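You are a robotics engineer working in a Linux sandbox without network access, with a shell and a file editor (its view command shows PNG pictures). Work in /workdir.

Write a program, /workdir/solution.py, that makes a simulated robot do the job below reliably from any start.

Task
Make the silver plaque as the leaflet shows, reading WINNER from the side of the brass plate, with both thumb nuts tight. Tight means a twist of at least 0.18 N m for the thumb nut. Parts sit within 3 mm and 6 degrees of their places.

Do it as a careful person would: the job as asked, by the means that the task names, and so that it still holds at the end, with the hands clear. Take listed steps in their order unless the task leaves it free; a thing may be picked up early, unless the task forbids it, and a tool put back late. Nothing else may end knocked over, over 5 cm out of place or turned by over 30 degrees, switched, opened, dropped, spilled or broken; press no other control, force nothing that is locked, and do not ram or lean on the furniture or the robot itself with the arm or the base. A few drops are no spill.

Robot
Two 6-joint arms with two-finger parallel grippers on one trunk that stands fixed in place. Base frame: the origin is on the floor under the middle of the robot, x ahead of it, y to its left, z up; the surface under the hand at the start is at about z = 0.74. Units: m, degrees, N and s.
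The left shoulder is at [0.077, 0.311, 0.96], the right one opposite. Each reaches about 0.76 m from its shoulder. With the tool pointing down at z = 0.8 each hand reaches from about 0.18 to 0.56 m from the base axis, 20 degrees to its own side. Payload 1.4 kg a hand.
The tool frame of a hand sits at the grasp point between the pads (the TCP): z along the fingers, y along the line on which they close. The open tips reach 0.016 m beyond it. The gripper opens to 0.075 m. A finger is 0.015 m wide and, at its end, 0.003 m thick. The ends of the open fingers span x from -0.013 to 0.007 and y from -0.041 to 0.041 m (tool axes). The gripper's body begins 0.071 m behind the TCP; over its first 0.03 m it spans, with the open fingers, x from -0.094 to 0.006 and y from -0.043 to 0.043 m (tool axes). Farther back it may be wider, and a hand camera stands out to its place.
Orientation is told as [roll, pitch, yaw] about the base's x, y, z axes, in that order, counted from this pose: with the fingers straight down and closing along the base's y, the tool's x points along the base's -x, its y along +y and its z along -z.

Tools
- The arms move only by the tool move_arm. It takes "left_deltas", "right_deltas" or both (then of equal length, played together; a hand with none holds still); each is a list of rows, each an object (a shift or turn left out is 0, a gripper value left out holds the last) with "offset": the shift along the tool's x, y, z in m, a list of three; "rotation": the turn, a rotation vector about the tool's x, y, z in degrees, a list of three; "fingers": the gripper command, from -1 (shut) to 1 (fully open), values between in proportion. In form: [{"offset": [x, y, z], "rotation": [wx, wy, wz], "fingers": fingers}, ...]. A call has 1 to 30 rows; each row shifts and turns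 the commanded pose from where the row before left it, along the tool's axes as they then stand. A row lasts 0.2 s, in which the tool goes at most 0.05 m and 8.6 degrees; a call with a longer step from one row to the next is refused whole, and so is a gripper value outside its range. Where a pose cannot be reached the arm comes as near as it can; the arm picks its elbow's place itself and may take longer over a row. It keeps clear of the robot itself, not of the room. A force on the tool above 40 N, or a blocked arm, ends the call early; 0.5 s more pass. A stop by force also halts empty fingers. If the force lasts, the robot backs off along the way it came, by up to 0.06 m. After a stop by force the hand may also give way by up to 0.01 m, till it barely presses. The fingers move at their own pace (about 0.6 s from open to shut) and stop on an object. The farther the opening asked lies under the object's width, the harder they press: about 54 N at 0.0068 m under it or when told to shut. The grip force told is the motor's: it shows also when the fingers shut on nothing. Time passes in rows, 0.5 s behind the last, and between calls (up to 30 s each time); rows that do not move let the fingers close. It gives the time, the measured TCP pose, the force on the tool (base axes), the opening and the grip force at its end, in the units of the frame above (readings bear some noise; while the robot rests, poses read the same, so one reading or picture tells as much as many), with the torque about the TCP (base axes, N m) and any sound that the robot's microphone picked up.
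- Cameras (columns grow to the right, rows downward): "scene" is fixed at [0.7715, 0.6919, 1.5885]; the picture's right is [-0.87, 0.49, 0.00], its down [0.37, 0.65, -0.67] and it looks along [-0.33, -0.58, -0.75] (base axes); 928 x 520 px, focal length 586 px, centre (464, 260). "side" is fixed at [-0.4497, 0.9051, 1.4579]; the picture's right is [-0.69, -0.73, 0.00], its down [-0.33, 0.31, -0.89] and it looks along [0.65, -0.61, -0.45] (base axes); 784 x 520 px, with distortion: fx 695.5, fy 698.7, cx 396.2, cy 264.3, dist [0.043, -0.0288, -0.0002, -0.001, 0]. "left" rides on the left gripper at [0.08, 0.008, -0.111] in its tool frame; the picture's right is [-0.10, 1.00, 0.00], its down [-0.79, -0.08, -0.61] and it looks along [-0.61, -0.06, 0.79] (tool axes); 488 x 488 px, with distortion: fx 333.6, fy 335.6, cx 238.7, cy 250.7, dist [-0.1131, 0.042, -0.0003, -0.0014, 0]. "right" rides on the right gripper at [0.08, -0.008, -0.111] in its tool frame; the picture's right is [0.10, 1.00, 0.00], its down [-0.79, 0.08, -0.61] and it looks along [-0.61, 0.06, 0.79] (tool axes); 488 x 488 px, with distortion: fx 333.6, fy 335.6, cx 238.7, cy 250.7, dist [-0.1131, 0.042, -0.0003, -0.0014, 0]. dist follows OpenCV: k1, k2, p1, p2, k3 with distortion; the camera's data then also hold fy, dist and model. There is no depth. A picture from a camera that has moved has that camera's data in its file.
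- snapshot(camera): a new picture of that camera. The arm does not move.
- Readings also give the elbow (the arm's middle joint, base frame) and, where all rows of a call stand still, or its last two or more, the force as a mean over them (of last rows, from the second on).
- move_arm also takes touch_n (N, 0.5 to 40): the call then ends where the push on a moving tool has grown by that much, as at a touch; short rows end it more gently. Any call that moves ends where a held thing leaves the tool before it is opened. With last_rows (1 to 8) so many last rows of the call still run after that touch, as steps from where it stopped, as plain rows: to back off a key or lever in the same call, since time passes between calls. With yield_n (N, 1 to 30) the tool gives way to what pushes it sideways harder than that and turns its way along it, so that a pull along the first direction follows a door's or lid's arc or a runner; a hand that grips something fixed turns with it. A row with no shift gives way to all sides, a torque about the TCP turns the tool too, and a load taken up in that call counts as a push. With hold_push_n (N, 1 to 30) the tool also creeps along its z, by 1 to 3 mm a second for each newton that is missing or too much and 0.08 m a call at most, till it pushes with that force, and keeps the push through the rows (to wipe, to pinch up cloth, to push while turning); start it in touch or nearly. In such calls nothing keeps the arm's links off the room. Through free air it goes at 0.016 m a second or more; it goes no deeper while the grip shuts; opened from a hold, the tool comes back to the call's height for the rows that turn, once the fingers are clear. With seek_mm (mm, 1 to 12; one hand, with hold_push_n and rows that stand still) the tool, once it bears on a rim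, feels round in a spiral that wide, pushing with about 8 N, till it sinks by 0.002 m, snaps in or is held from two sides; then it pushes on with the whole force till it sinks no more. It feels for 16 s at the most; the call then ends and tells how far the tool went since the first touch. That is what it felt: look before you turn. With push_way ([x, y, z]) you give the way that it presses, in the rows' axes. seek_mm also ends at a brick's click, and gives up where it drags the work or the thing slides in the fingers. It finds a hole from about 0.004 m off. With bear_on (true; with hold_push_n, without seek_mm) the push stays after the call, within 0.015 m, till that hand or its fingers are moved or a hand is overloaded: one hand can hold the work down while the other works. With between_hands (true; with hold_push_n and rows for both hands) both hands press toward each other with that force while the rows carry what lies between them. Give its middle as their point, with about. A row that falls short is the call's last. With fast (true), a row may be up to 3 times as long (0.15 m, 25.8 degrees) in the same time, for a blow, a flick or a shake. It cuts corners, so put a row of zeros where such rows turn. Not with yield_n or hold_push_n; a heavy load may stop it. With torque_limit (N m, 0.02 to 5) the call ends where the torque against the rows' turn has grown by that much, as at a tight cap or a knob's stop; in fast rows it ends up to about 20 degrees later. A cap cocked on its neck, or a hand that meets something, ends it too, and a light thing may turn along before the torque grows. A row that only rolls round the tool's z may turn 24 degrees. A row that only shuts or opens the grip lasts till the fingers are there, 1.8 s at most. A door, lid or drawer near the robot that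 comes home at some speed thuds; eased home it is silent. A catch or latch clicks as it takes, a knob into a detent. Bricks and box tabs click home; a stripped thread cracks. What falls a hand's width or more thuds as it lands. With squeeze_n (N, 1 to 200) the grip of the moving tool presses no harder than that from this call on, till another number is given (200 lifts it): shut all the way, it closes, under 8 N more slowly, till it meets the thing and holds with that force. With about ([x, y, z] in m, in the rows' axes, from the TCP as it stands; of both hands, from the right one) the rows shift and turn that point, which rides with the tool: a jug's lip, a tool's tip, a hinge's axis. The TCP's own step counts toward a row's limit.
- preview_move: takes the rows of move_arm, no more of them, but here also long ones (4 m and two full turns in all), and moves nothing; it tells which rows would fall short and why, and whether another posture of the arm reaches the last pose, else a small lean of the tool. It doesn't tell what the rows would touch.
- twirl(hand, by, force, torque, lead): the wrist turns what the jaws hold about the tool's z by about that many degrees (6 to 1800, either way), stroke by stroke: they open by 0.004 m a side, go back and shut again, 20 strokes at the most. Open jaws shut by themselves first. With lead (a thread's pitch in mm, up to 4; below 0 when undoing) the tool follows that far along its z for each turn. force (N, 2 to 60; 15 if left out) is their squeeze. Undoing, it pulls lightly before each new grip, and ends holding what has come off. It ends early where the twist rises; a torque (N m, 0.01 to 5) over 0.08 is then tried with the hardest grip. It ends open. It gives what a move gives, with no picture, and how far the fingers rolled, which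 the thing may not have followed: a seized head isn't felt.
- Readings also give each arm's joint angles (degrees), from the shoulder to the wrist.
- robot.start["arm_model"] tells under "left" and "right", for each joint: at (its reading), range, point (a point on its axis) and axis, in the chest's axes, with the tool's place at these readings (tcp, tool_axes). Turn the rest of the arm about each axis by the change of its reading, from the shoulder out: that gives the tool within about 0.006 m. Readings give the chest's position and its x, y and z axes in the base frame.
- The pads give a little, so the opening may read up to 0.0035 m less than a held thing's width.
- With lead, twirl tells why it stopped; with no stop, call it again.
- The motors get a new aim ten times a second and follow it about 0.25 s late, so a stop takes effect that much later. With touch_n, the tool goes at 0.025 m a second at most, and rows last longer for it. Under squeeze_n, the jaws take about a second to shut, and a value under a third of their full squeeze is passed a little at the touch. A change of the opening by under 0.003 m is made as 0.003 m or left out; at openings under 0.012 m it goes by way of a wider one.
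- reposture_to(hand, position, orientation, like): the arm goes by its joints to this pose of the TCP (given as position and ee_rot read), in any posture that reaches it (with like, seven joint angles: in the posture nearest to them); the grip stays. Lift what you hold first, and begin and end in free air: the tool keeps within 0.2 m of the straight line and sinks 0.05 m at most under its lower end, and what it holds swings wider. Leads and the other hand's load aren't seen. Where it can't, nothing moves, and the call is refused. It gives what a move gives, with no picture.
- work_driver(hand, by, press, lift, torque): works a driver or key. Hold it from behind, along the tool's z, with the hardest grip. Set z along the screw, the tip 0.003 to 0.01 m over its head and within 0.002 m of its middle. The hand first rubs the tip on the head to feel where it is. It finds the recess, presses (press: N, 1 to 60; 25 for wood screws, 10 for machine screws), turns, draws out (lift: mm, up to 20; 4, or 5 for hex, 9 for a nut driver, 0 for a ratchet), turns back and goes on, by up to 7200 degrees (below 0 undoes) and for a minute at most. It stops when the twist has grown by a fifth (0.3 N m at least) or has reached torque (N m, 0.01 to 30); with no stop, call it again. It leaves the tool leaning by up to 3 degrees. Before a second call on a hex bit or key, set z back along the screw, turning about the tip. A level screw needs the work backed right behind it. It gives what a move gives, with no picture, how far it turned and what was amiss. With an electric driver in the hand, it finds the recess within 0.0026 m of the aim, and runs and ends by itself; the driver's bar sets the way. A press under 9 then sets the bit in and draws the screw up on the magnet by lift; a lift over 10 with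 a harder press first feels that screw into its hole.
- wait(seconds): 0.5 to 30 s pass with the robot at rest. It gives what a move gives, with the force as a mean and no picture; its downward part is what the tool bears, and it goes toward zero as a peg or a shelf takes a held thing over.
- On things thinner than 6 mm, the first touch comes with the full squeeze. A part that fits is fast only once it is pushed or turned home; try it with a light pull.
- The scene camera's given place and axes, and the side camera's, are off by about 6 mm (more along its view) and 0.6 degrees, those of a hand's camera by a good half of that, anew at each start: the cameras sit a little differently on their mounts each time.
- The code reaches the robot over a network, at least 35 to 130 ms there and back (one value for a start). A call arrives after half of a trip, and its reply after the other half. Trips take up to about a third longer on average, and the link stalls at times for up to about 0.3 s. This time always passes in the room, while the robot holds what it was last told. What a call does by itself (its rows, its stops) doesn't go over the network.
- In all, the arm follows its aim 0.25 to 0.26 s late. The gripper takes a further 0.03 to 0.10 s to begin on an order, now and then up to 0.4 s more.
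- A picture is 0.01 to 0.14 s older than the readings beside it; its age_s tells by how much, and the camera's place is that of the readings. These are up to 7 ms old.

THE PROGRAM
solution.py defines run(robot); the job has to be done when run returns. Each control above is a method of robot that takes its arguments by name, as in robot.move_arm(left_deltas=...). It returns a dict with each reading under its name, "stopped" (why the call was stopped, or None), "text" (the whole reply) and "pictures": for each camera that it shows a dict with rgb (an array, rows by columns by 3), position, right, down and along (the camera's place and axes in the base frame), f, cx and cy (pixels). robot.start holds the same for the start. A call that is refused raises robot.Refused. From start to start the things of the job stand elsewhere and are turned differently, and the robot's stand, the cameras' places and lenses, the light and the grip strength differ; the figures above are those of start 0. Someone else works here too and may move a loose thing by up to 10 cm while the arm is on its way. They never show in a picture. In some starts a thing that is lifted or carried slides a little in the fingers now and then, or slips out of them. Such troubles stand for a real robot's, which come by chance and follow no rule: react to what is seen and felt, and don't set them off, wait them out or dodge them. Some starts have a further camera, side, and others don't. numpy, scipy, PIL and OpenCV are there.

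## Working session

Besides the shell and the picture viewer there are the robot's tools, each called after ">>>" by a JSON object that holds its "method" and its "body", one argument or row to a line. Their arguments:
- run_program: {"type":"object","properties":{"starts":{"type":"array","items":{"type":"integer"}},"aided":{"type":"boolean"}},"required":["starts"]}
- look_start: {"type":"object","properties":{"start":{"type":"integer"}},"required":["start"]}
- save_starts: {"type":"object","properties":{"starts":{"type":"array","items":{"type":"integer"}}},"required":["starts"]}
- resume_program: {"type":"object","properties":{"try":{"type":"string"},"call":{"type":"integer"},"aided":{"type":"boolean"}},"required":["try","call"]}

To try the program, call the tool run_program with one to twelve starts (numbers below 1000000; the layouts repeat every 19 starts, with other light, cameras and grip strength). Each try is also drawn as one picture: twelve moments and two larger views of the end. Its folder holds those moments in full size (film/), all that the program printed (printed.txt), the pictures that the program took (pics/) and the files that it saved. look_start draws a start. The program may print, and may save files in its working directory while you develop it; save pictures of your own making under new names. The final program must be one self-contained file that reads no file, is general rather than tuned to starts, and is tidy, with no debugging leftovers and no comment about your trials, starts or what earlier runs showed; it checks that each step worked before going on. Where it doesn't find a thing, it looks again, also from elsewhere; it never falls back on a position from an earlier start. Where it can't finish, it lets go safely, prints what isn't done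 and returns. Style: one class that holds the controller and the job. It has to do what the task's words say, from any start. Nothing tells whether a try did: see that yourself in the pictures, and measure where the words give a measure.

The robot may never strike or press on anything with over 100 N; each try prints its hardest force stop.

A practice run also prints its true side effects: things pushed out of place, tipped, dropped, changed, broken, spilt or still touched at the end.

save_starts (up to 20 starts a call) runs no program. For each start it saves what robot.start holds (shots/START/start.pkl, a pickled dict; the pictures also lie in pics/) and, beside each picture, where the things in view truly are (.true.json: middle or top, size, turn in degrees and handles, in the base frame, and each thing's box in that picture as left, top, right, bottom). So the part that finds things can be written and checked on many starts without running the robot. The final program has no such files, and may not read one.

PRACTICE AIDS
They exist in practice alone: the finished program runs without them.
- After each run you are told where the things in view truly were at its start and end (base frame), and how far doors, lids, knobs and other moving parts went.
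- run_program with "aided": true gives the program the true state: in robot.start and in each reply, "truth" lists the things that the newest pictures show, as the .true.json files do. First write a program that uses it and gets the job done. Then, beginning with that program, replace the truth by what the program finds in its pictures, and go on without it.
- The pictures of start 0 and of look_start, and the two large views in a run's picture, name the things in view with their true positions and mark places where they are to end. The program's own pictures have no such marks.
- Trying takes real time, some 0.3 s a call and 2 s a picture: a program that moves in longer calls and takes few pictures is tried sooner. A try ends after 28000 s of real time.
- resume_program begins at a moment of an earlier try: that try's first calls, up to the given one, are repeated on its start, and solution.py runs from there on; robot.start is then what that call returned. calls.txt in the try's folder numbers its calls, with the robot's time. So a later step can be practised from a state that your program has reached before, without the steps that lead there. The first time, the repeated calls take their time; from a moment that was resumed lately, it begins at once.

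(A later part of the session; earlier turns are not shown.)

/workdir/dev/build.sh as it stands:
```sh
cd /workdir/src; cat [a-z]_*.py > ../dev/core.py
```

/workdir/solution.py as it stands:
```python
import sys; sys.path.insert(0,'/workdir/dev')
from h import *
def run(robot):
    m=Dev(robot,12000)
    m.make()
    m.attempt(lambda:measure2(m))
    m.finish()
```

>>> {"method": "run_program", "body": {
  "starts": [217,218,219,220,221,222,223,224,225,226,227,228]
}}

```text
start 217: the program ran to its end; ended at 1467 s after 815 calls; force stops 0; side effects: none; picture: runs/034_start217/film.png
truly, at the start (base frame, m): backing strip middle [0.558, 0.015, 0.765], turned -90.0 degrees; window strip middle [0.47, 0.015, 0.765], turned -90.0 degrees; star tile middle [0.744, -0.245, 0.759], turned -58.0 degrees; letter w tile middle [0.47, 0.265, 0.759], turned 0.0 degrees; letter i tile middle [0.429, -0.287, 0.759], turned -65.0 degrees; letter n tile middle [0.505, 0.35, 0.759], turned -167.0 degrees; letter n tile middle [0.517, -0.215, 0.759], turned -176.0 degrees; letter e tile middle [0.759, 0.266, 0.759], turned 117.0 degrees; letter r tile middle [0.559, 0.322, 0.759], turned 58.0 degrees; star tile middle [0.544, -0.332, 0.759], turned 115.0 degrees; thumb nut middle [0.684, 0.39, 0.752], turned 173.0 degrees; thumb nut middle [0.491, -0.337, 0.76], turned 86.0 degrees; strip rest middle [0.515, 0.015, 0.755], turned -90.0 degrees; letter l tile middle [0.54, 0.265, 0.759], turned -90.0 degrees; letter t tile middle [0.47, -0.235, 0.759], turned -180.0 degrees; plaque base middle [0.672, 0.015, 0.775], turned -90.0 degrees
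truly, at the end (base frame, m): backing strip middle [0.484, 0.018, 0.787], turned -90.0 degrees; window strip middle [0.485, 0.019, 0.795], turned -90.0 degrees; star tile middle [0.484, 0.141, 0.801], turned -90.0 degrees; letter w tile middle [0.484, 0.106, 0.801], turned -90.0 degrees; letter i tile middle [0.484, 0.071, 0.801], turned -90.0 degrees; letter n tile middle [0.484, 0.002, 0.801], turned 90.0 degrees; letter n tile middle [0.484, 0.036, 0.801], turned -90.0 degrees; letter e tile middle [0.485, -0.034, 0.801], turned -90.0 degrees; letter r tile middle [0.485, -0.069, 0.801], turned -90.0 degrees; star tile middle [0.485, -0.104, 0.801], turned -90.0 degrees; thumb nut middle [0.484, 0.187, 0.81], turned 18.0 degrees; thumb nut middle [0.486, -0.149, 0.81], turned -32.0 degrees; letter t tile middle [0.47, -0.235, 0.759], turned -180.0 degrees; letter l tile middle [0.54, 0.265, 0.759], turned -90.0 degrees
[526 t=969 r=1873] RECOVER N 3 None None
[533 t=984 r=1885] relocate base 8 2
The plaque is finished.
base at [-8.6 -2.1  0.  -0.  -0.  -1. ]
MEASURE left 26 39 50 62 w 25.7
MEASURE right 14 26 37 42 32 28 23 22 19 14 15 11 10 5 5 11 w 26.5
[815 t=1467 r=2541] END

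start 218: the program ran to its end; ended at 1235 s after 713 calls; force stops 0; side effects: none; picture: runs/034_start218/film.png
truly, at the start (base frame, m): backing strip middle [0.508, 0.015, 0.765], turned -90.0 degrees; window strip middle [0.42, 0.015, 0.765], turned -90.0 degrees; star tile middle [0.539, -0.254, 0.759], turned 58.0 degrees; letter w tile middle [0.42, 0.265, 0.759], turned 0.0 degrees; letter i tile middle [0.475, -0.31, 0.759], turned -157.0 degrees; letter n tile middle [0.462, 0.365, 0.759], turned 34.0 degrees; letter n tile middle [0.467, -0.221, 0.759], turned 100.0 degrees; letter e tile middle [0.385, 0.367, 0.759], turned -33.0 degrees; letter r tile middle [0.645, 0.366, 0.759], turned 122.0 degrees; star tile middle [0.712, -0.352, 0.757], turned -17.0 degrees; thumb nut middle [0.663, 0.249, 0.76], turned -37.0 degrees; thumb nut middle [0.61, -0.27, 0.76], turned 60.0 degrees; letter l tile middle [0.49, 0.265, 0.759], turned -90.0 degrees; letter t tile middle [0.42, -0.235, 0.759], turned 180.0 degrees
truly, at the end (base frame, m): backing strip middle [0.433, 0.017, 0.787], turned -90.0 degrees; window strip middle [0.433, 0.018, 0.795], turned -90.0 degrees; star tile middle [0.432, 0.14, 0.801], turned -90.0 degrees; letter w tile middle [0.432, 0.105, 0.801], turned -90.0 degrees; letter i tile middle [0.432, 0.07, 0.801], turned -90.0 degrees; letter n tile middle [0.432, 0.001, 0.801], turned -90.0 degrees; letter n tile middle [0.432, 0.035, 0.801], turned 91.0 degrees; letter e tile middle [0.432, -0.034, 0.801], turned -90.0 degrees; letter r tile middle [0.433, -0.07, 0.801], turned -90.0 degrees; star tile middle [0.432, -0.105, 0.801], turned 90.0 degrees; thumb nut middle [0.432, 0.185, 0.81],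 turned -143.0 degrees; thumb nut middle [0.434, -0.151, 0.81], turned 59.0 degrees; letter t tile middle [0.42, -0.235, 0.759], turned 180.0 degrees; letter l tile middle [0.49, 0.265, 0.759], turned -90.0 degrees
The plaque is finished.
base at [-1.5 -6.7 -0.  -0.   0.  -0.3]
MEASURE left 9 17 13 18 10 4 -8 -7 -8 -2 6 18 29 33 37 45 w 25.3
MEASURE right 14 32 36 37 36 31 25 27 19 18 14 13 11 10 7 10 w 26.7
[713 t=1235 r=2177] END

start 219: the program ran to its end; ended at 1407 s after 828 calls; force stops 0; side effects: none; picture: runs/034_start219/film.png
truly, at the start (base frame, m): backing strip middle [0.458, 0.165, 0.765], turned -90.0 degrees; window strip middle [0.37, 0.165, 0.765], turned -90.0 degrees; star tile middle [0.524, -0.084, 0.759], turned 73.0 degrees; letter w tile middle [0.37, 0.415, 0.759], turned 0.0 degrees; letter i tile middle [0.599, -0.116, 0.759], turned 171.0 degrees; letter n tile middle [0.396, 0.485, 0.759], turned 77.0 degrees; letter n tile middle [0.416, -0.082, 0.759], turned -77.0 degrees; letter e tile middle [0.605, 0.505, 0.759], turned 8.0 degrees; letter r tile middle [0.493, 0.398, 0.759], turned -61.0 degrees; star tile middle [0.538, -0.143, 0.759], turned -28.0 degrees; thumb nut middle [0.611, 0.403, 0.76], turned 143.0 degrees; thumb nut middle [0.399, -0.237, 0.751], turned 67.0 degrees; letter l tile middle [0.44, 0.415, 0.759], turned -90.0 degrees; letter t tile middle [0.37, -0.085, 0.759], turned -180.0 degrees; yellow t-shirt middle [0.67, -0.475, 0.762], its own corners (two of the hem, then the upper outer ends) [[0.62, -0.498, 0.743], [0.674, -0.469, 0.742], [0.703, -0.537, 0.741], [0.626, -0.36, 0.741]], the middle of its top edge [0.715, -0.44, 0.742], 22% lying open; strip rest middle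 [0.415, 0.165, 0.755], turned -90.0 degrees
truly, at the end (base frame, m): backing strip middle [0.39, 0.166, 0.787], turned -93.0 degrees; window strip middle [0.389, 0.166, 0.795], turned -92.0 degrees; star tile middle [0.394, 0.288, 0.801], turned -92.0 degrees; letter w tile middle [0.393, 0.253, 0.801], turned -92.0 degrees; letter i tile middle [0.391, 0.219, 0.801], turned -92.0 degrees; letter n tile middle [0.388, 0.149, 0.801], turned -92.0 degrees; letter n tile middle [0.39, 0.184, 0.801], turned -92.0 degrees; letter e tile middle [0.387, 0.114, 0.801], turned -92.0 degrees; letter r tile middle [0.385, 0.079, 0.801], turned -92.0 degrees; star tile middle [0.384, 0.043, 0.801], turned 88.0 degrees; thumb nut middle [0.397, 0.333, 0.81], turned -159.0 degrees; thumb nut middle [0.381, -0.002, 0.81], turned 101.0 degrees; letter l tile middle [0.44, 0.415, 0.759], turned -90.0 degrees; plaque base middle [0.375, 0.166, 0.785], turned -93.0 degrees; strip rest middle [0.416, 0.167, 0.755], turned -92.0 degrees; letter t tile middle [0.37, -0.085, 0.759], turned -180.0 degrees
The plaque is finished.
base at [-2.5 -2.2 -0.   0.1  0.  -2.7]
MEASURE left 15 28 16 19 17 15 9 6 -4 -8 -19 -4 5 12 30 37 w 25.3
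MEASURE right 13 22 29 24 21 20 12 12 9 5 -7 -4 -6 -9 -3 9 w 25.3
[828 t=1407 r=2464] END

start 220: the program ran to its end; ended at 1285 s after 742 calls; force stops 0; side effects: none; picture: runs/034_start220/film.png
truly, at the start (base frame, m): backing strip middle [0.458, 0.015, 0.765], turned -90.0 degrees; window strip middle [0.37, 0.015, 0.765], turned -90.0 degrees; star tile middle [0.535, -0.252, 0.759], turned 119.0 degrees; letter w tile middle [0.37, 0.265, 0.759], turned 0.0 degrees; letter i tile middle [0.409, -0.344, 0.759], turned -63.0 degrees; letter n tile middle [0.398, 0.343, 0.759], turned -105.0 degrees; letter n tile middle [0.473, -0.237, 0.759], turned -73.0 degrees; letter e tile middle [0.639, 0.334, 0.759], turned 8.0 degrees; letter r tile middle [0.488, 0.383, 0.756], turned -170.0 degrees; star tile middle [0.583, -0.318, 0.759], turned 145.0 degrees; thumb nut middle [0.543, 0.255, 0.76], turned -74.0 degrees; thumb nut middle [0.667, -0.284, 0.76], turned 13.0 degrees; letter l tile middle [0.44, 0.265, 0.759], turned -90.0 degrees; letter t tile middle [0.37, -0.235, 0.759], turned -180.0 degrees; towel middle [0.634, 0.54, 0.764], its own corners [[0.589, 0.665, 0.741], [0.689, 0.558, 0.741], [0.519, 0.458, 0.745], [0.66, 0.65, 0.767]], 16% lying open
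truly, at the end (base frame, m): backing strip middle [0.385, 0.016, 0.787], turned -89.0 degrees; window strip middle [0.385, 0.016, 0.795], turned -89.0 degrees; star tile middle [0.383, 0.139, 0.801], turned 91.0 degrees; letter w tile middle [0.383, 0.104, 0.801], turned -89.0 degrees; letter i tile middle [0.384, 0.068, 0.801], turned 91.0 degrees; letter n tile middle [0.385, -0.001, 0.801], turned 91.0 degrees; letter n tile middle [0.384, 0.033, 0.801], turned 91.0 degrees; letter e tile middle [0.386, -0.036, 0.801], turned -89.0 degrees; letter r tile middle [0.386, -0.072, 0.801], turned -89.0 degrees; star tile middle [0.387, -0.106, 0.801], turned -89.0 degrees; thumb nut middle [0.383, 0.184, 0.81], turned 84.0 degrees; thumb nut middle [0.387, -0.152, 0.81], turned 27.0 degrees; letter l tile middle [0.44, 0.265, 0.759], turned -90.0 degrees; letter t tile middle [0.37, -0.235, 0.759], turned -180.0 degrees; towel middle [0.634, 0.54, 0.764], its own corners [[0.589, 0.665, 0.741], [0.689, 0.558, 0.741], [0.519, 0.458, 0.745], [0.66, 0.65, 0.767]], 16% lying open
[426 t=765 r=1582] RECOVER W 3 None None
[433 t=780 r=1595] relocate base 8 2
The plaque is finished.
base at [-2.2 -5.3 -0.  -0.1  0.  -0.8]
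MEASURE left 17 27 21 19 16 11 7 6 1 -6 8 25 24 38 41 47 w 25.2
MEASURE right -2 9 13 26 31 37 44 42 39 33 33 30 29 24 17 17 w 25.2
[742 t=1285 r=2314] END

start 221: the program ran to its end; ended at 1234 s after 735 calls; force stops 0; side effects: none; picture: runs/034_start221/film.png
truly, at the start (base frame, m): backing strip middle [0.508, 0.115, 0.765], turned -90.0 degrees; window strip middle [0.42, 0.115, 0.765], turned -90.0 degrees; star tile middle [0.574, -0.113, 0.759], turned 79.0 degrees; letter w tile middle [0.42, 0.365, 0.759], turned 0.0 degrees; letter i tile middle [0.377, -0.202, 0.759], turned 106.0 degrees; letter n tile middle [0.587, 0.455, 0.759], turned 9.0 degrees; letter n tile middle [0.509, -0.157, 0.759], turned -169.0 degrees; letter e tile middle [0.372, 0.395, 0.759], turned -30.0 degrees; letter r tile middle [0.431, 0.447, 0.759], turned 79.0 degrees; star tile middle [0.442, -0.24, 0.759], turned -85.0 degrees; thumb nut middle [0.523, 0.456, 0.76], turned 39.0 degrees; thumb nut middle [0.569, -0.197, 0.76], turned -153.0 degrees; letter l tile middle [0.49, 0.365, 0.759], turned -90.0 degrees; letter t tile middle [0.42, -0.135, 0.759], turned -180.0 degrees
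truly, at the end (base frame, m): backing strip middle [0.438, 0.113, 0.787], turned -89.0 degrees; window strip middle [0.438, 0.113, 0.795], turned -89.0 degrees; star tile middle [0.436, 0.235, 0.801], turned 91.0 degrees; letter w tile middle [0.437, 0.2, 0.801], turned -89.0 degrees; letter i tile middle [0.437, 0.165, 0.801], turned 91.0 degrees; letter n tile middle [0.438, 0.095, 0.801], turned -89.0 degrees; letter n tile middle [0.438, 0.13, 0.801], turned -89.0 degrees; letter e tile middle [0.438, 0.06, 0.801], turned -89.0 degrees; letter r tile middle [0.439, 0.025, 0.801], turned -89.0 degrees; star tile middle [0.439, -0.01, 0.801], turned -89.0 degrees; thumb nut middle [0.436, 0.281, 0.81], turned 173.0 degrees; thumb nut middle [0.441, -0.055, 0.81], turned -123.0 degrees; letter l tile middle [0.49, 0.365, 0.759], turned -90.0 degrees; letter t tile middle [0.42, -0.135, 0.759], turned -180.0 degrees; plaque base middle [0.425, 0.113, 0.785], turned -89.0 degrees; strip rest middle [0.465, 0.117, 0.755], turned -89.0 degrees
The plaque is finished.
base at [-1.2 -5.2 -0.  -0.   0.  -0.2]
MEASURE left 14 21 14 9 3 -12 -7 -15 -12 -3 7 18 23 28 38 46 w 25.2
MEASURE right -8 -3 5 20 31 35 32 33 28 20 20 16 14 9 9 4 w 25.2
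[735 t=1234 r=2292] END

start 222: the program ran to its end; ended at 1463 s after 828 calls; force stops 0; side effects: none; picture: runs/034_start222/film.png
truly, at the start (base frame, m): backing strip middle [0.458, -0.035, 0.765], turned -90.0 degrees; window strip middle [0.37, -0.035, 0.765], turned -90.0 degrees; star tile middle [0.638, -0.296, 0.759], turned 157.0 degrees; letter w tile middle [0.37, 0.215, 0.759], turned 0.0 degrees; letter i tile middle [0.393, -0.347, 0.759], turned 90.0 degrees; letter n tile middle [0.544, 0.297, 0.759], turned -75.0 degrees; letter n tile middle [0.575, -0.308, 0.759], turned 119.0 degrees; letter e tile middle [0.616, 0.2, 0.759], turned -179.0 degrees; letter r tile middle [0.634, 0.3, 0.759], turned 78.0 degrees; star tile middle [0.339, -0.407, 0.755], turned 2.0 degrees; thumb nut middle [0.337, 0.26, 0.76], turned -3.0 degrees; thumb nut middle [0.453, -0.354, 0.76], turned -57.0 degrees; letter t tile middle [0.37, -0.285, 0.759], turned -180.0 degrees; strip rest middle [0.415, -0.035, 0.755], turned -90.0 degrees; letter l tile middle [0.44, 0.215, 0.759], turned -90.0 degrees; plaque base middle [0.572, -0.035, 0.775], turned -90.0 degrees
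truly, at the end (base frame, m): backing strip middle [0.384, -0.034, 0.787], turned -89.0 degrees; window strip middle [0.383, -0.035, 0.795], turned -89.0 degrees; star tile middle [0.381, 0.088, 0.801], turned 91.0 degrees; letter w tile middle [0.381, 0.053, 0.801], turned -89.0 degrees; letter i tile middle [0.382, 0.018, 0.801], turned -89.0 degrees; letter n tile middle [0.383, -0.053, 0.801], turned 91.0 degrees; letter n tile middle [0.383, -0.018, 0.801], turned 91.0 degrees; letter e tile middle [0.384, -0.088, 0.801], turned -89.0 degrees; letter r tile middle [0.385, -0.122, 0.801], turned -89.0 degrees; star tile middle [0.385, -0.158, 0.801], turned 91.0 degrees; thumb nut middle [0.38, 0.134, 0.81], turned -7.0 degrees; thumb nut middle [0.387, -0.202, 0.81], turned -168.0 degrees; letter t tile middle [0.37, -0.285, 0.759], turned -180.0 degrees; letter l tile middle [0.44, 0.215, 0.759], turned -90.0 degrees; towel middle [0.634, 0.49, 0.764], its own corners [[0.589, 0.615, 0.741], [0.689, 0.508, 0.741], [0.519, 0.408, 0.745], [0.66, 0.6, 0.767]], 16% lying open
[430 t=775 r=1594] RECOVER W 2 None None
[437 t=788 r=1605] relocate base 8 2
632 move_arm STOPPED stopped in row 9 (right hand): the held thing left the tool; the commanded pose is now the
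632 SOUND heard: thud
[633 t=1140 r=1998] RECOVER star 13 right 0.0
[644 t=1165 r=2016] relocate base 8 2
686 move_arm STOPPED stopped in row 11 (right hand): the held thing left the tool; the commanded pose is now th
686 SOUND heard: thud
[687 t=1244 r=2094] RECOVER star 10 right 0.0
[698 t=1267 r=2114] relocate base 8 2
The plaque is finished.
base at [-2.6 -3.8 -0.   0.  -0.   0.5]
MEASURE left 20 27 24 24 17 3 5 -2 -1 9 20 28 35 39 48 55 w 25.3
MEASURE right 20 35 33 37 39 29 32 24 26 22 19 18 9 5 6 6 w 26.9
[828 t=1463 r=2465] END

start 223: the program ran to its end; ended at 1293 s after 764 calls; force stops 0; side effects: none; picture: runs/034_start223/film.png
truly, at the start (base frame, m): backing strip middle [0.508, 0.065, 0.765], turned -90.0 degrees; window strip middle [0.42, 0.065, 0.765], turned -90.0 degrees; star tile middle [0.548, -0.161, 0.759], turned -169.0 degrees; letter w tile middle [0.42, 0.315, 0.759], turned 0.0 degrees; letter i tile middle [0.366, -0.215, 0.759], turned 86.0 degrees; letter n tile middle [0.594, 0.409, 0.759], turned 46.0 degrees; letter n tile middle [0.717, -0.194, 0.759], turned 121.0 degrees; letter e tile middle [0.605, 0.353, 0.759], turned -43.0 degrees; letter r tile middle [0.423, 0.424, 0.759], turned -22.0 degrees; star tile middle [0.379, -0.28, 0.759], turned 160.0 degrees; thumb nut middle [0.728, 0.387, 0.76], turned -31.0 degrees; thumb nut middle [0.461, -0.276, 0.76], turned -97.0 degrees; letter t tile middle [0.42, -0.185, 0.759], turned -180.0 degrees; strip rest middle [0.465, 0.065, 0.755], turned -90.0 degrees; letter l tile middle [0.49, 0.315, 0.759], turned -90.0 degrees; plaque base middle [0.622, 0.065, 0.775], turned -90.0 degrees
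truly, at the end (base frame, m): backing strip middle [0.437, 0.066, 0.787], turned -91.0 degrees; window strip middle [0.437, 0.066, 0.795], turned -91.0 degrees; star tile middle [0.438, 0.188, 0.801], turned 89.0 degrees; letter w tile middle [0.437, 0.153, 0.801], turned -91.0 degrees; letter i tile middle [0.437, 0.118, 0.801], turned 89.0 degrees; letter n tile middle [0.436, 0.083, 0.801], turned -91.0 degrees; letter n tile middle [0.436, 0.049, 0.801], turned 89.0 degrees; letter e tile middle [0.436, 0.014, 0.801], turned -91.0 degrees; letter r tile middle [0.435, -0.021, 0.801], turned -91.0 degrees; star tile middle [0.435, -0.056, 0.801], turned -91.0 degrees; thumb nut middle [0.439, 0.234, 0.81], turned -6.0 degrees; thumb nut middle [0.434, -0.102, 0.81], turned -66.0 degrees; letter l tile middle [0.49, 0.315, 0.759], turned -90.0 degrees; letter t tile middle [0.42, -0.185, 0.759], turned -180.0 degrees; plaque base middle [0.423, 0.067, 0.785], turned -91.0 degrees
646 move_arm STOPPED stopped in row 18 (right hand): the held thing left the tool; the commanded pose is now th
[648 t=1132 r=1954] TURN BACK base ['right']
The plaque is finished.
base at [-0.9 -2.1 -0.  -0.1  0.  -0.4]
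MEASURE left 17 25 29 29 26 22 10 15 12 -10 -5 -3 3 12 20 24 w 25.2
MEASURE right 10 3 -1 1 -3 -8 1 11 18 20 13 15 31 31 31 31 w 25.2
[764 t=1293 r=2276] END

start 224: the program ran to its end; ended at 1335 s after 767 calls; force stops 0; side effects: none; picture: runs/034_start224/film.png
truly, at the start (base frame, m): backing strip middle [0.458, 0.065, 0.765], turned -90.0 degrees; window strip middle [0.37, 0.065, 0.765], turned -90.0 degrees; star tile middle [0.653, -0.197, 0.759], turned 111.0 degrees; letter w tile middle [0.37, 0.315, 0.759], turned 0.0 degrees; letter i tile middle [0.452, -0.303, 0.756], turned 38.0 degrees; letter n tile middle [0.649, 0.412, 0.759], turned 169.0 degrees; letter n tile middle [0.44, -0.185, 0.759], turned -90.0 degrees; letter e tile middle [0.644, 0.31, 0.759], turned 112.0 degrees; letter r tile middle [0.498, 0.348, 0.759], turned -42.0 degrees; star tile middle [0.444, -0.228, 0.759], turned 68.0 degrees; thumb nut middle [0.6, 0.419, 0.76], turned -135.0 degrees; thumb nut middle [0.643, -0.273, 0.76], turned -76.0 degrees; letter t tile middle [0.37, -0.185, 0.759], turned -180.0 degrees; strip rest middle [0.415, 0.065, 0.755], turned -90.0 degrees; letter l tile middle [0.44, 0.315, 0.759], turned -90.0 degrees; plaque base middle [0.572, 0.065, 0.775], turned -90.0 degrees
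truly, at the end (base frame, m): backing strip middle [0.385, 0.062, 0.787], turned -89.0 degrees; window strip middle [0.386, 0.062, 0.795], turned -89.0 degrees; star tile middle [0.388, -0.061, 0.801], turned 91.0 degrees; letter w tile middle [0.384, 0.149, 0.801], turned -89.0 degrees; letter i tile middle [0.385, 0.114, 0.801], turned 91.0 degrees; letter n tile middle [0.386, 0.044, 0.801], turned 91.0 degrees; letter n tile middle [0.385, 0.079, 0.801], turned -89.0 degrees; letter e tile middle [0.386, 0.009, 0.801], turned -89.0 degrees; letter r tile middle [0.387, -0.026, 0.801], turned -89.0 degrees; star tile middle [0.384, 0.184, 0.801], turned -89.0 degrees; thumb nut middle [0.383, 0.23, 0.81], turned -80.0 degrees; thumb nut middle [0.389, -0.106, 0.81], turned -33.0 degrees; letter l tile middle [0.44, 0.315, 0.759], turned -90.0 degrees; letter t tile middle [0.37, -0.185, 0.759], turned -180.0 degrees; towel middle [0.634, 0.59, 0.764], its own corners [[0.589, 0.715, 0.741], [0.689, 0.608, 0.741], [0.519, 0.508, 0.745], [0.66, 0.7, 0.767]], 16% lying open; plaque base middle [0.372, 0.062, 0.785], turned -89.0 degrees
[542 t=956 r=1801] RECOVER E 5 None None
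[549 t=972 r=1814] relocate base 8 2
The plaque is finished.
base at [ 0.1 -3.2  0.  -0.2  0.   0.1]
MEASURE left 24 37 48 55 w 26.6
MEASURE right 7 14 30 31 38 39 39 27 24 20 25 24 10 11 6 6 w 25.2
[767 t=1335 r=2333] END

start 225: the program ran to its end; ended at 1320 s after 748 calls; force stops 0; side effects: none; picture: runs/034_start225/film.png
truly, at the start (base frame, m): backing strip middle [0.458, 0.115, 0.765], turned -90.0 degrees; window strip middle [0.37, 0.115, 0.765], turned -90.0 degrees; star tile middle [0.557, -0.136, 0.759], turned -11.0 degrees; letter w tile middle [0.37, 0.365, 0.759], turned 0.0 degrees; letter i tile middle [0.511, -0.218, 0.759], turned 108.0 degrees; letter n tile middle [0.407, 0.481, 0.757], turned -152.0 degrees; letter n tile middle [0.44, -0.135, 0.759], turned -90.0 degrees; letter e tile middle [0.34, 0.427, 0.759], turned 104.0 degrees; letter r tile middle [0.511, 0.488, 0.754], turned -79.0 degrees; star tile middle [0.657, -0.183, 0.759], turned 59.0 degrees; thumb nut middle [0.619, 0.38, 0.76], turned -173.0 degrees; thumb nut middle [0.337, -0.234, 0.76], turned 84.0 degrees; strip rest middle [0.415, 0.115, 0.755], turned -90.0 degrees; letter l tile middle [0.44, 0.365, 0.759], turned -90.0 degrees; plaque base middle [0.572, 0.115, 0.775], turned -90.0 degrees; letter t tile middle [0.37, -0.135, 0.759], turned -180.0 degrees
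truly, at the end (base frame, m): backing strip middle [0.387, 0.117, 0.787], turned -91.0 degrees; window strip middle [0.387, 0.117, 0.795], turned -91.0 degrees; star tile middle [0.389, 0.239, 0.801], turned -91.0 degrees; letter w tile middle [0.388, 0.204, 0.801], turned -91.0 degrees; letter i tile middle [0.388, 0.169, 0.801], turned 89.0 degrees; letter n tile middle [0.386, 0.1, 0.801], turned 89.0 degrees; letter n tile middle [0.387, 0.134, 0.801], turned -91.0 degrees; letter e tile middle [0.385, 0.064, 0.801], turned -91.0 degrees; letter r tile middle [0.385, 0.029, 0.801], turned -91.0 degrees; star tile middle [0.384, -0.006, 0.801], turned 89.0 degrees; thumb nut middle [0.391, 0.285, 0.81], turned -10.0 degrees; thumb nut middle [0.383, -0.051, 0.81], turned -135.0 degrees; letter l tile middle [0.44, 0.365, 0.759], turned -90.0 degrees; letter t tile middle [0.37, -0.135, 0.759], turned -180.0 degrees; plaque base middle [0.373, 0.117, 0.785], turned -91.0 degrees; strip rest middle [0.416, 0.116, 0.755], turned -91.0 degrees
The plaque is finished.
base at [ 0.8 -1.8 -0.  -0.2  0.  -1.2]
MEASURE left 12 14 6 -9 -6 -4 -12 -12 -7 5 9 19 31 47 50 w 25.3
MEASURE right 17 27 41 38 33 31 26 15 19 17 11 9 11 11 5 7 w 26.4
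[748 t=1320 r=2349] END

start 226: the program ran to its end; ended at 1484 s after 858 calls; force stops 0; side effects: none; picture: runs/034_start226/film.png
truly, at the start (base frame, m): backing strip middle [0.458, 0.115, 0.765], turned -90.0 degrees; window strip middle [0.37, 0.115, 0.765], turned -90.0 degrees; star tile middle [0.51, -0.135, 0.759], turned -90.0 degrees; letter w tile middle [0.37, 0.365, 0.759], turned 0.0 degrees; letter i tile middle [0.362, -0.186, 0.759], turned 120.0 degrees; letter n tile middle [0.428, 0.498, 0.753], turned -107.0 degrees; letter n tile middle [0.625, -0.123, 0.759], turned 12.0 degrees; letter e tile middle [0.482, 0.482, 0.757], turned 123.0 degrees; letter r tile middle [0.621, 0.356, 0.759], turned -102.0 degrees; star tile middle [0.54, -0.229, 0.759], turned 124.0 degrees; thumb nut middle [0.661, 0.487, 0.752], turned 51.0 degrees; thumb nut middle [0.413, -0.21, 0.76], turned -55.0 degrees; strip rest middle [0.415, 0.115, 0.755], turned -90.0 degrees; letter l tile middle [0.44, 0.365, 0.759], turned -90.0 degrees; letter t tile middle [0.37, -0.135, 0.759], turned -180.0 degrees; plaque base middle [0.572, 0.115, 0.775], turned -90.0 degrees
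truly, at the end (base frame, m): backing strip middle [0.383, 0.115, 0.787], turned -91.0 degrees; window strip middle [0.384, 0.115, 0.795], turned -91.0 degrees; star tile middle [0.386, 0.238, 0.801], turned -91.0 degrees; letter w tile middle [0.385, 0.202, 0.801], turned -91.0 degrees; letter i tile middle [0.384, 0.167, 0.801], turned -91.0 degrees; letter n tile middle [0.383, 0.098, 0.801], turned 89.0 degrees; letter n tile middle [0.383, 0.133, 0.801], turned 89.0 degrees; letter e tile middle [0.382, 0.063, 0.801], turned -91.0 degrees; letter r tile middle [0.381, 0.028, 0.801], turned -91.0 degrees; star tile middle [0.381, -0.007, 0.801], turned -91.0 degrees; thumb nut middle [0.387, 0.283, 0.81], turned 127.0 degrees; thumb nut middle [0.379, -0.053, 0.81], turned 119.0 degrees; letter l tile middle [0.44, 0.365, 0.759], turned -90.0 degrees; letter t tile middle [0.37, -0.135, 0.759], turned -180.0 degrees; plaque base middle [0.369, 0.115, 0.785], turned -91.0 degrees; strip rest middle [0.413, 0.115, 0.755], turned -90.0 degrees
[155 t=236 r=276] RECOVER nut 7 None None
[164 t=261 r=300] relocate base 8 2
[481 t=851 r=1643] TURN BACK base ['right']
[600 t=1064 r=1875] RECOVER blank 3 None None
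[607 t=1080 r=1887] relocate base 8 2
The plaque is finished.
base at [-1.8 -2.4  0.  -0.1  0.  -1.1]
MEASURE left 24 26 26 23 21 22 15 0 0 -4 0 16 33 25 38 46 w 25.2
MEASURE right 10 28 33 35 38 35 23 30 22 9 18 14 11 7 7 7 w 26.9
[858 t=1484 r=2477] END

start 227: the program ran to its end; ended at 1232 s after 712 calls; force stops 0; side effects: none; picture: runs/034_start227/film.png
truly, at the start (base frame, m): backing strip middle [0.458, -0.035, 0.765], turned -90.0 degrees; window strip middle [0.37, -0.035, 0.765], turned -90.0 degrees; star tile middle [0.552, -0.302, 0.759], turned 65.0 degrees; letter w tile middle [0.37, 0.215, 0.759], turned 0.0 degrees; letter i tile middle [0.419, -0.373, 0.759], turned 87.0 degrees; letter n tile middle [0.484, 0.31, 0.759], turned 158.0 degrees; letter n tile middle [0.44, -0.285, 0.759], turned -90.0 degrees; letter e tile middle [0.726, 0.318, 0.759], turned -170.0 degrees; letter r tile middle [0.665, 0.28, 0.759], turned 40.0 degrees; star tile middle [0.643, -0.352, 0.759], turned -51.0 degrees; thumb nut middle [0.56, 0.315, 0.76], turned 150.0 degrees; thumb nut middle [0.486, -0.378, 0.76], turned 161.0 degrees; letter t tile middle [0.37, -0.285, 0.759], turned -180.0 degrees; strip rest middle [0.415, -0.035, 0.755], turned -90.0 degrees; letter l tile middle [0.44, 0.215, 0.759], turned -90.0 degrees; plaque base middle [0.572, -0.035, 0.775], turned -90.0 degrees
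truly, at the end (base frame, m): backing strip middle [0.386, -0.036, 0.787], turned -91.0 degrees; window strip middle [0.386, -0.036, 0.795], turned -91.0 degrees; star tile middle [0.388, 0.086, 0.801], turned 89.0 degrees; letter w tile middle [0.387, 0.051, 0.801], turned -91.0 degrees; letter i tile middle [0.387, 0.016, 0.801], turned -91.0 degrees; letter n tile middle [0.385, -0.054, 0.801], turned 89.0 degrees; letter n tile middle [0.386, -0.019, 0.801], turned -91.0 degrees; letter e tile middle [0.385, -0.089, 0.801], turned -91.0 degrees; letter r tile middle [0.384, -0.124, 0.801], turned -91.0 degrees; star tile middle [0.384, -0.159, 0.801], turned -91.0 degrees; thumb nut middle [0.389, 0.132, 0.81], turned 63.0 degrees; thumb nut middle [0.384, -0.204, 0.81], turned 24.0 degrees; letter t tile middle [0.37, -0.285, 0.759], turned -180.0 degrees; letter l tile middle [0.44, 0.215, 0.759], turned -90.0 degrees; towel middle [0.634, 0.49, 0.764], its own corners [[0.589, 0.615, 0.741], [0.69, 0.508, 0.741], [0.519, 0.408, 0.745], [0.66, 0.599, 0.767]], 16% lying open
[80 t=145 r=144] relocate base 8 2
The plaque is finished.
base at [-1.7 -2.5  0.   0.1 -0.  -0.7]
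MEASURE left 14 32 53 59 w 25.5
MEASURE right 15 13 10 3 -1 -3 1 -4 13 12 19 25 37 30 27 31 w 25.3
[712 t=1232 r=2094] END

start 228: the program ran to its end; ended at 1309 s after 739 calls; force stops 0; side effects: none; picture: runs/034_start228/film.png
truly, at the start (base frame, m): backing strip middle [0.458, 0.065, 0.765], turned -90.0 degrees; window strip middle [0.37, 0.065, 0.765], turned -90.0 degrees; star tile middle [0.488, -0.173, 0.759], turned -32.0 degrees; letter w tile middle [0.37, 0.315, 0.759], turned 0.0 degrees; letter i tile middle [0.365, -0.288, 0.759], turned 9.0 degrees; letter n tile middle [0.639, 0.328, 0.759], turned 9.0 degrees; letter n tile middle [0.44, -0.185, 0.759], turned -90.0 degrees; letter e tile middle [0.343, 0.403, 0.759], turned -91.0 degrees; letter r tile middle [0.399, 0.422, 0.759], turned -3.0 degrees; star tile middle [0.71, -0.304, 0.756], turned -23.0 degrees; thumb nut middle [0.644, 0.376, 0.76], turned 7.0 degrees; thumb nut middle [0.48, -0.225, 0.76], turned 91.0 degrees; letter t tile middle [0.37, -0.185, 0.759], turned -180.0 degrees; strip rest middle [0.415, 0.065, 0.755], turned -90.0 degrees; letter l tile middle [0.44, 0.315, 0.759], turned -90.0 degrees; plaque base middle [0.572, 0.065, 0.775], turned -90.0 degrees
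truly, at the end (base frame, m): backing strip middle [0.386, 0.067, 0.787], turned -91.0 degrees; window strip middle [0.386, 0.067, 0.795], turned -92.0 degrees; star tile middle [0.389, 0.19, 0.801], turned 88.0 degrees; letter w tile middle [0.388, 0.154, 0.801], turned -91.0 degrees; letter i tile middle [0.387, 0.119, 0.801], turned 89.0 degrees; letter n tile middle [0.385, 0.05, 0.801], turned -92.0 degrees; letter n tile middle [0.386, 0.084, 0.801], turned -91.0 degrees; letter e tile middle [0.384, 0.015, 0.801], turned -91.0 degrees; letter r tile middle [0.384, -0.02, 0.801], turned -91.0 degrees; star tile middle [0.383, -0.056, 0.801], turned 88.0 degrees; thumb nut middle [0.391, 0.235, 0.81], turned -153.0 degrees; thumb nut middle [0.381, -0.101, 0.81], turned 122.0 degrees; letter l tile middle [0.44, 0.315, 0.759], turned -90.0 degrees; letter t tile middle [0.37, -0.185, 0.759], turned -180.0 degrees; towel middle [0.634, 0.59, 0.764], its own corners [[0.589, 0.715, 0.741], [0.689, 0.608, 0.741], [0.519, 0.508, 0.745], [0.66, 0.7, 0.767]], 16% lying open; plaque base middle [0.372, 0.067, 0.785], turned -92.0 degrees
625 move_arm STOPPED stopped in row 4 (right hand): the held thing left the tool; the commanded pose is now the
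[627 t=1147 r=2032] TURN BACK base ['right']
The plaque is finished.
base at [-2.9 -4.7 -0.  -0.2  0.  -1. ]
MEASURE left -12 -4 5 15 27 31 35 42 54 w 25.3
MEASURE right 14 20 16 30 29 25 25 23 21 19 9 14 6 5 10 4 w 27.1
[739 t=1309 r=2369] END
```

```bash
cd /workdir; sh dev/build.sh; python dev/final.py; cp tmp/final.py solution.py; cmp solution.py tmp/final_033.py && echo same; grep -n "open(\|pickle\|import \|print(\|__import__" solution.py; python -c "import solution"; tail -n 32 solution.py
```

```text
unused top set()
unused methods set()
unknown self. set()
2016 lines
same
11:from contextlib import suppress
12:from copy import deepcopy
13:from functools import partial
14:from itertools import product
15:from types import SimpleNamespace
17:import cv2
18:import numpy as np
19:from scipy.spatial import ConvexHull
20:from scipy.spatial.transform import Rotation
1995:            print(f'A try broke off: {fault!r}')
2011:        print('Not done: ' + '; '.join(undone) if undone else 'The plaque is finished.')
        for hand in HANDS:
            for name in self.held(hand):
                self.recover(name)
            if self.state[f'{hand}_finger_force'] > 5:
                self.let_go({hand: 52})

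    def attempt(self, action):
        """Runs one try at a step; a fault in it counts as a failed try, and leaves the hands empty."""
        try:
            return action()
        except Exception as fault:
            print(f'A try broke off: {fault!r}')
            with suppress(Exception):
                self.empty_hands()
            return False

    def make(self):
        """Does the job, clears the hands, and tells what is left undone.

        Up to the nuts, each step needs the one before it; the later ones are tried in any case.
        """
        undone = []
        for title, action in self.steps():
            blocked = undone and len(self.fitted('nut')) < 2
            if blocked or not any(self.attempt(action) for _ in range(TRIES)):
                undone.append(title)
        self.attempt(lambda: self.park(*HANDS))
        print('Not done: ' + '; '.join(undone) if undone else 'The plaque is finished.')


def run(robot):
    PlaqueMaker(robot).make()
```

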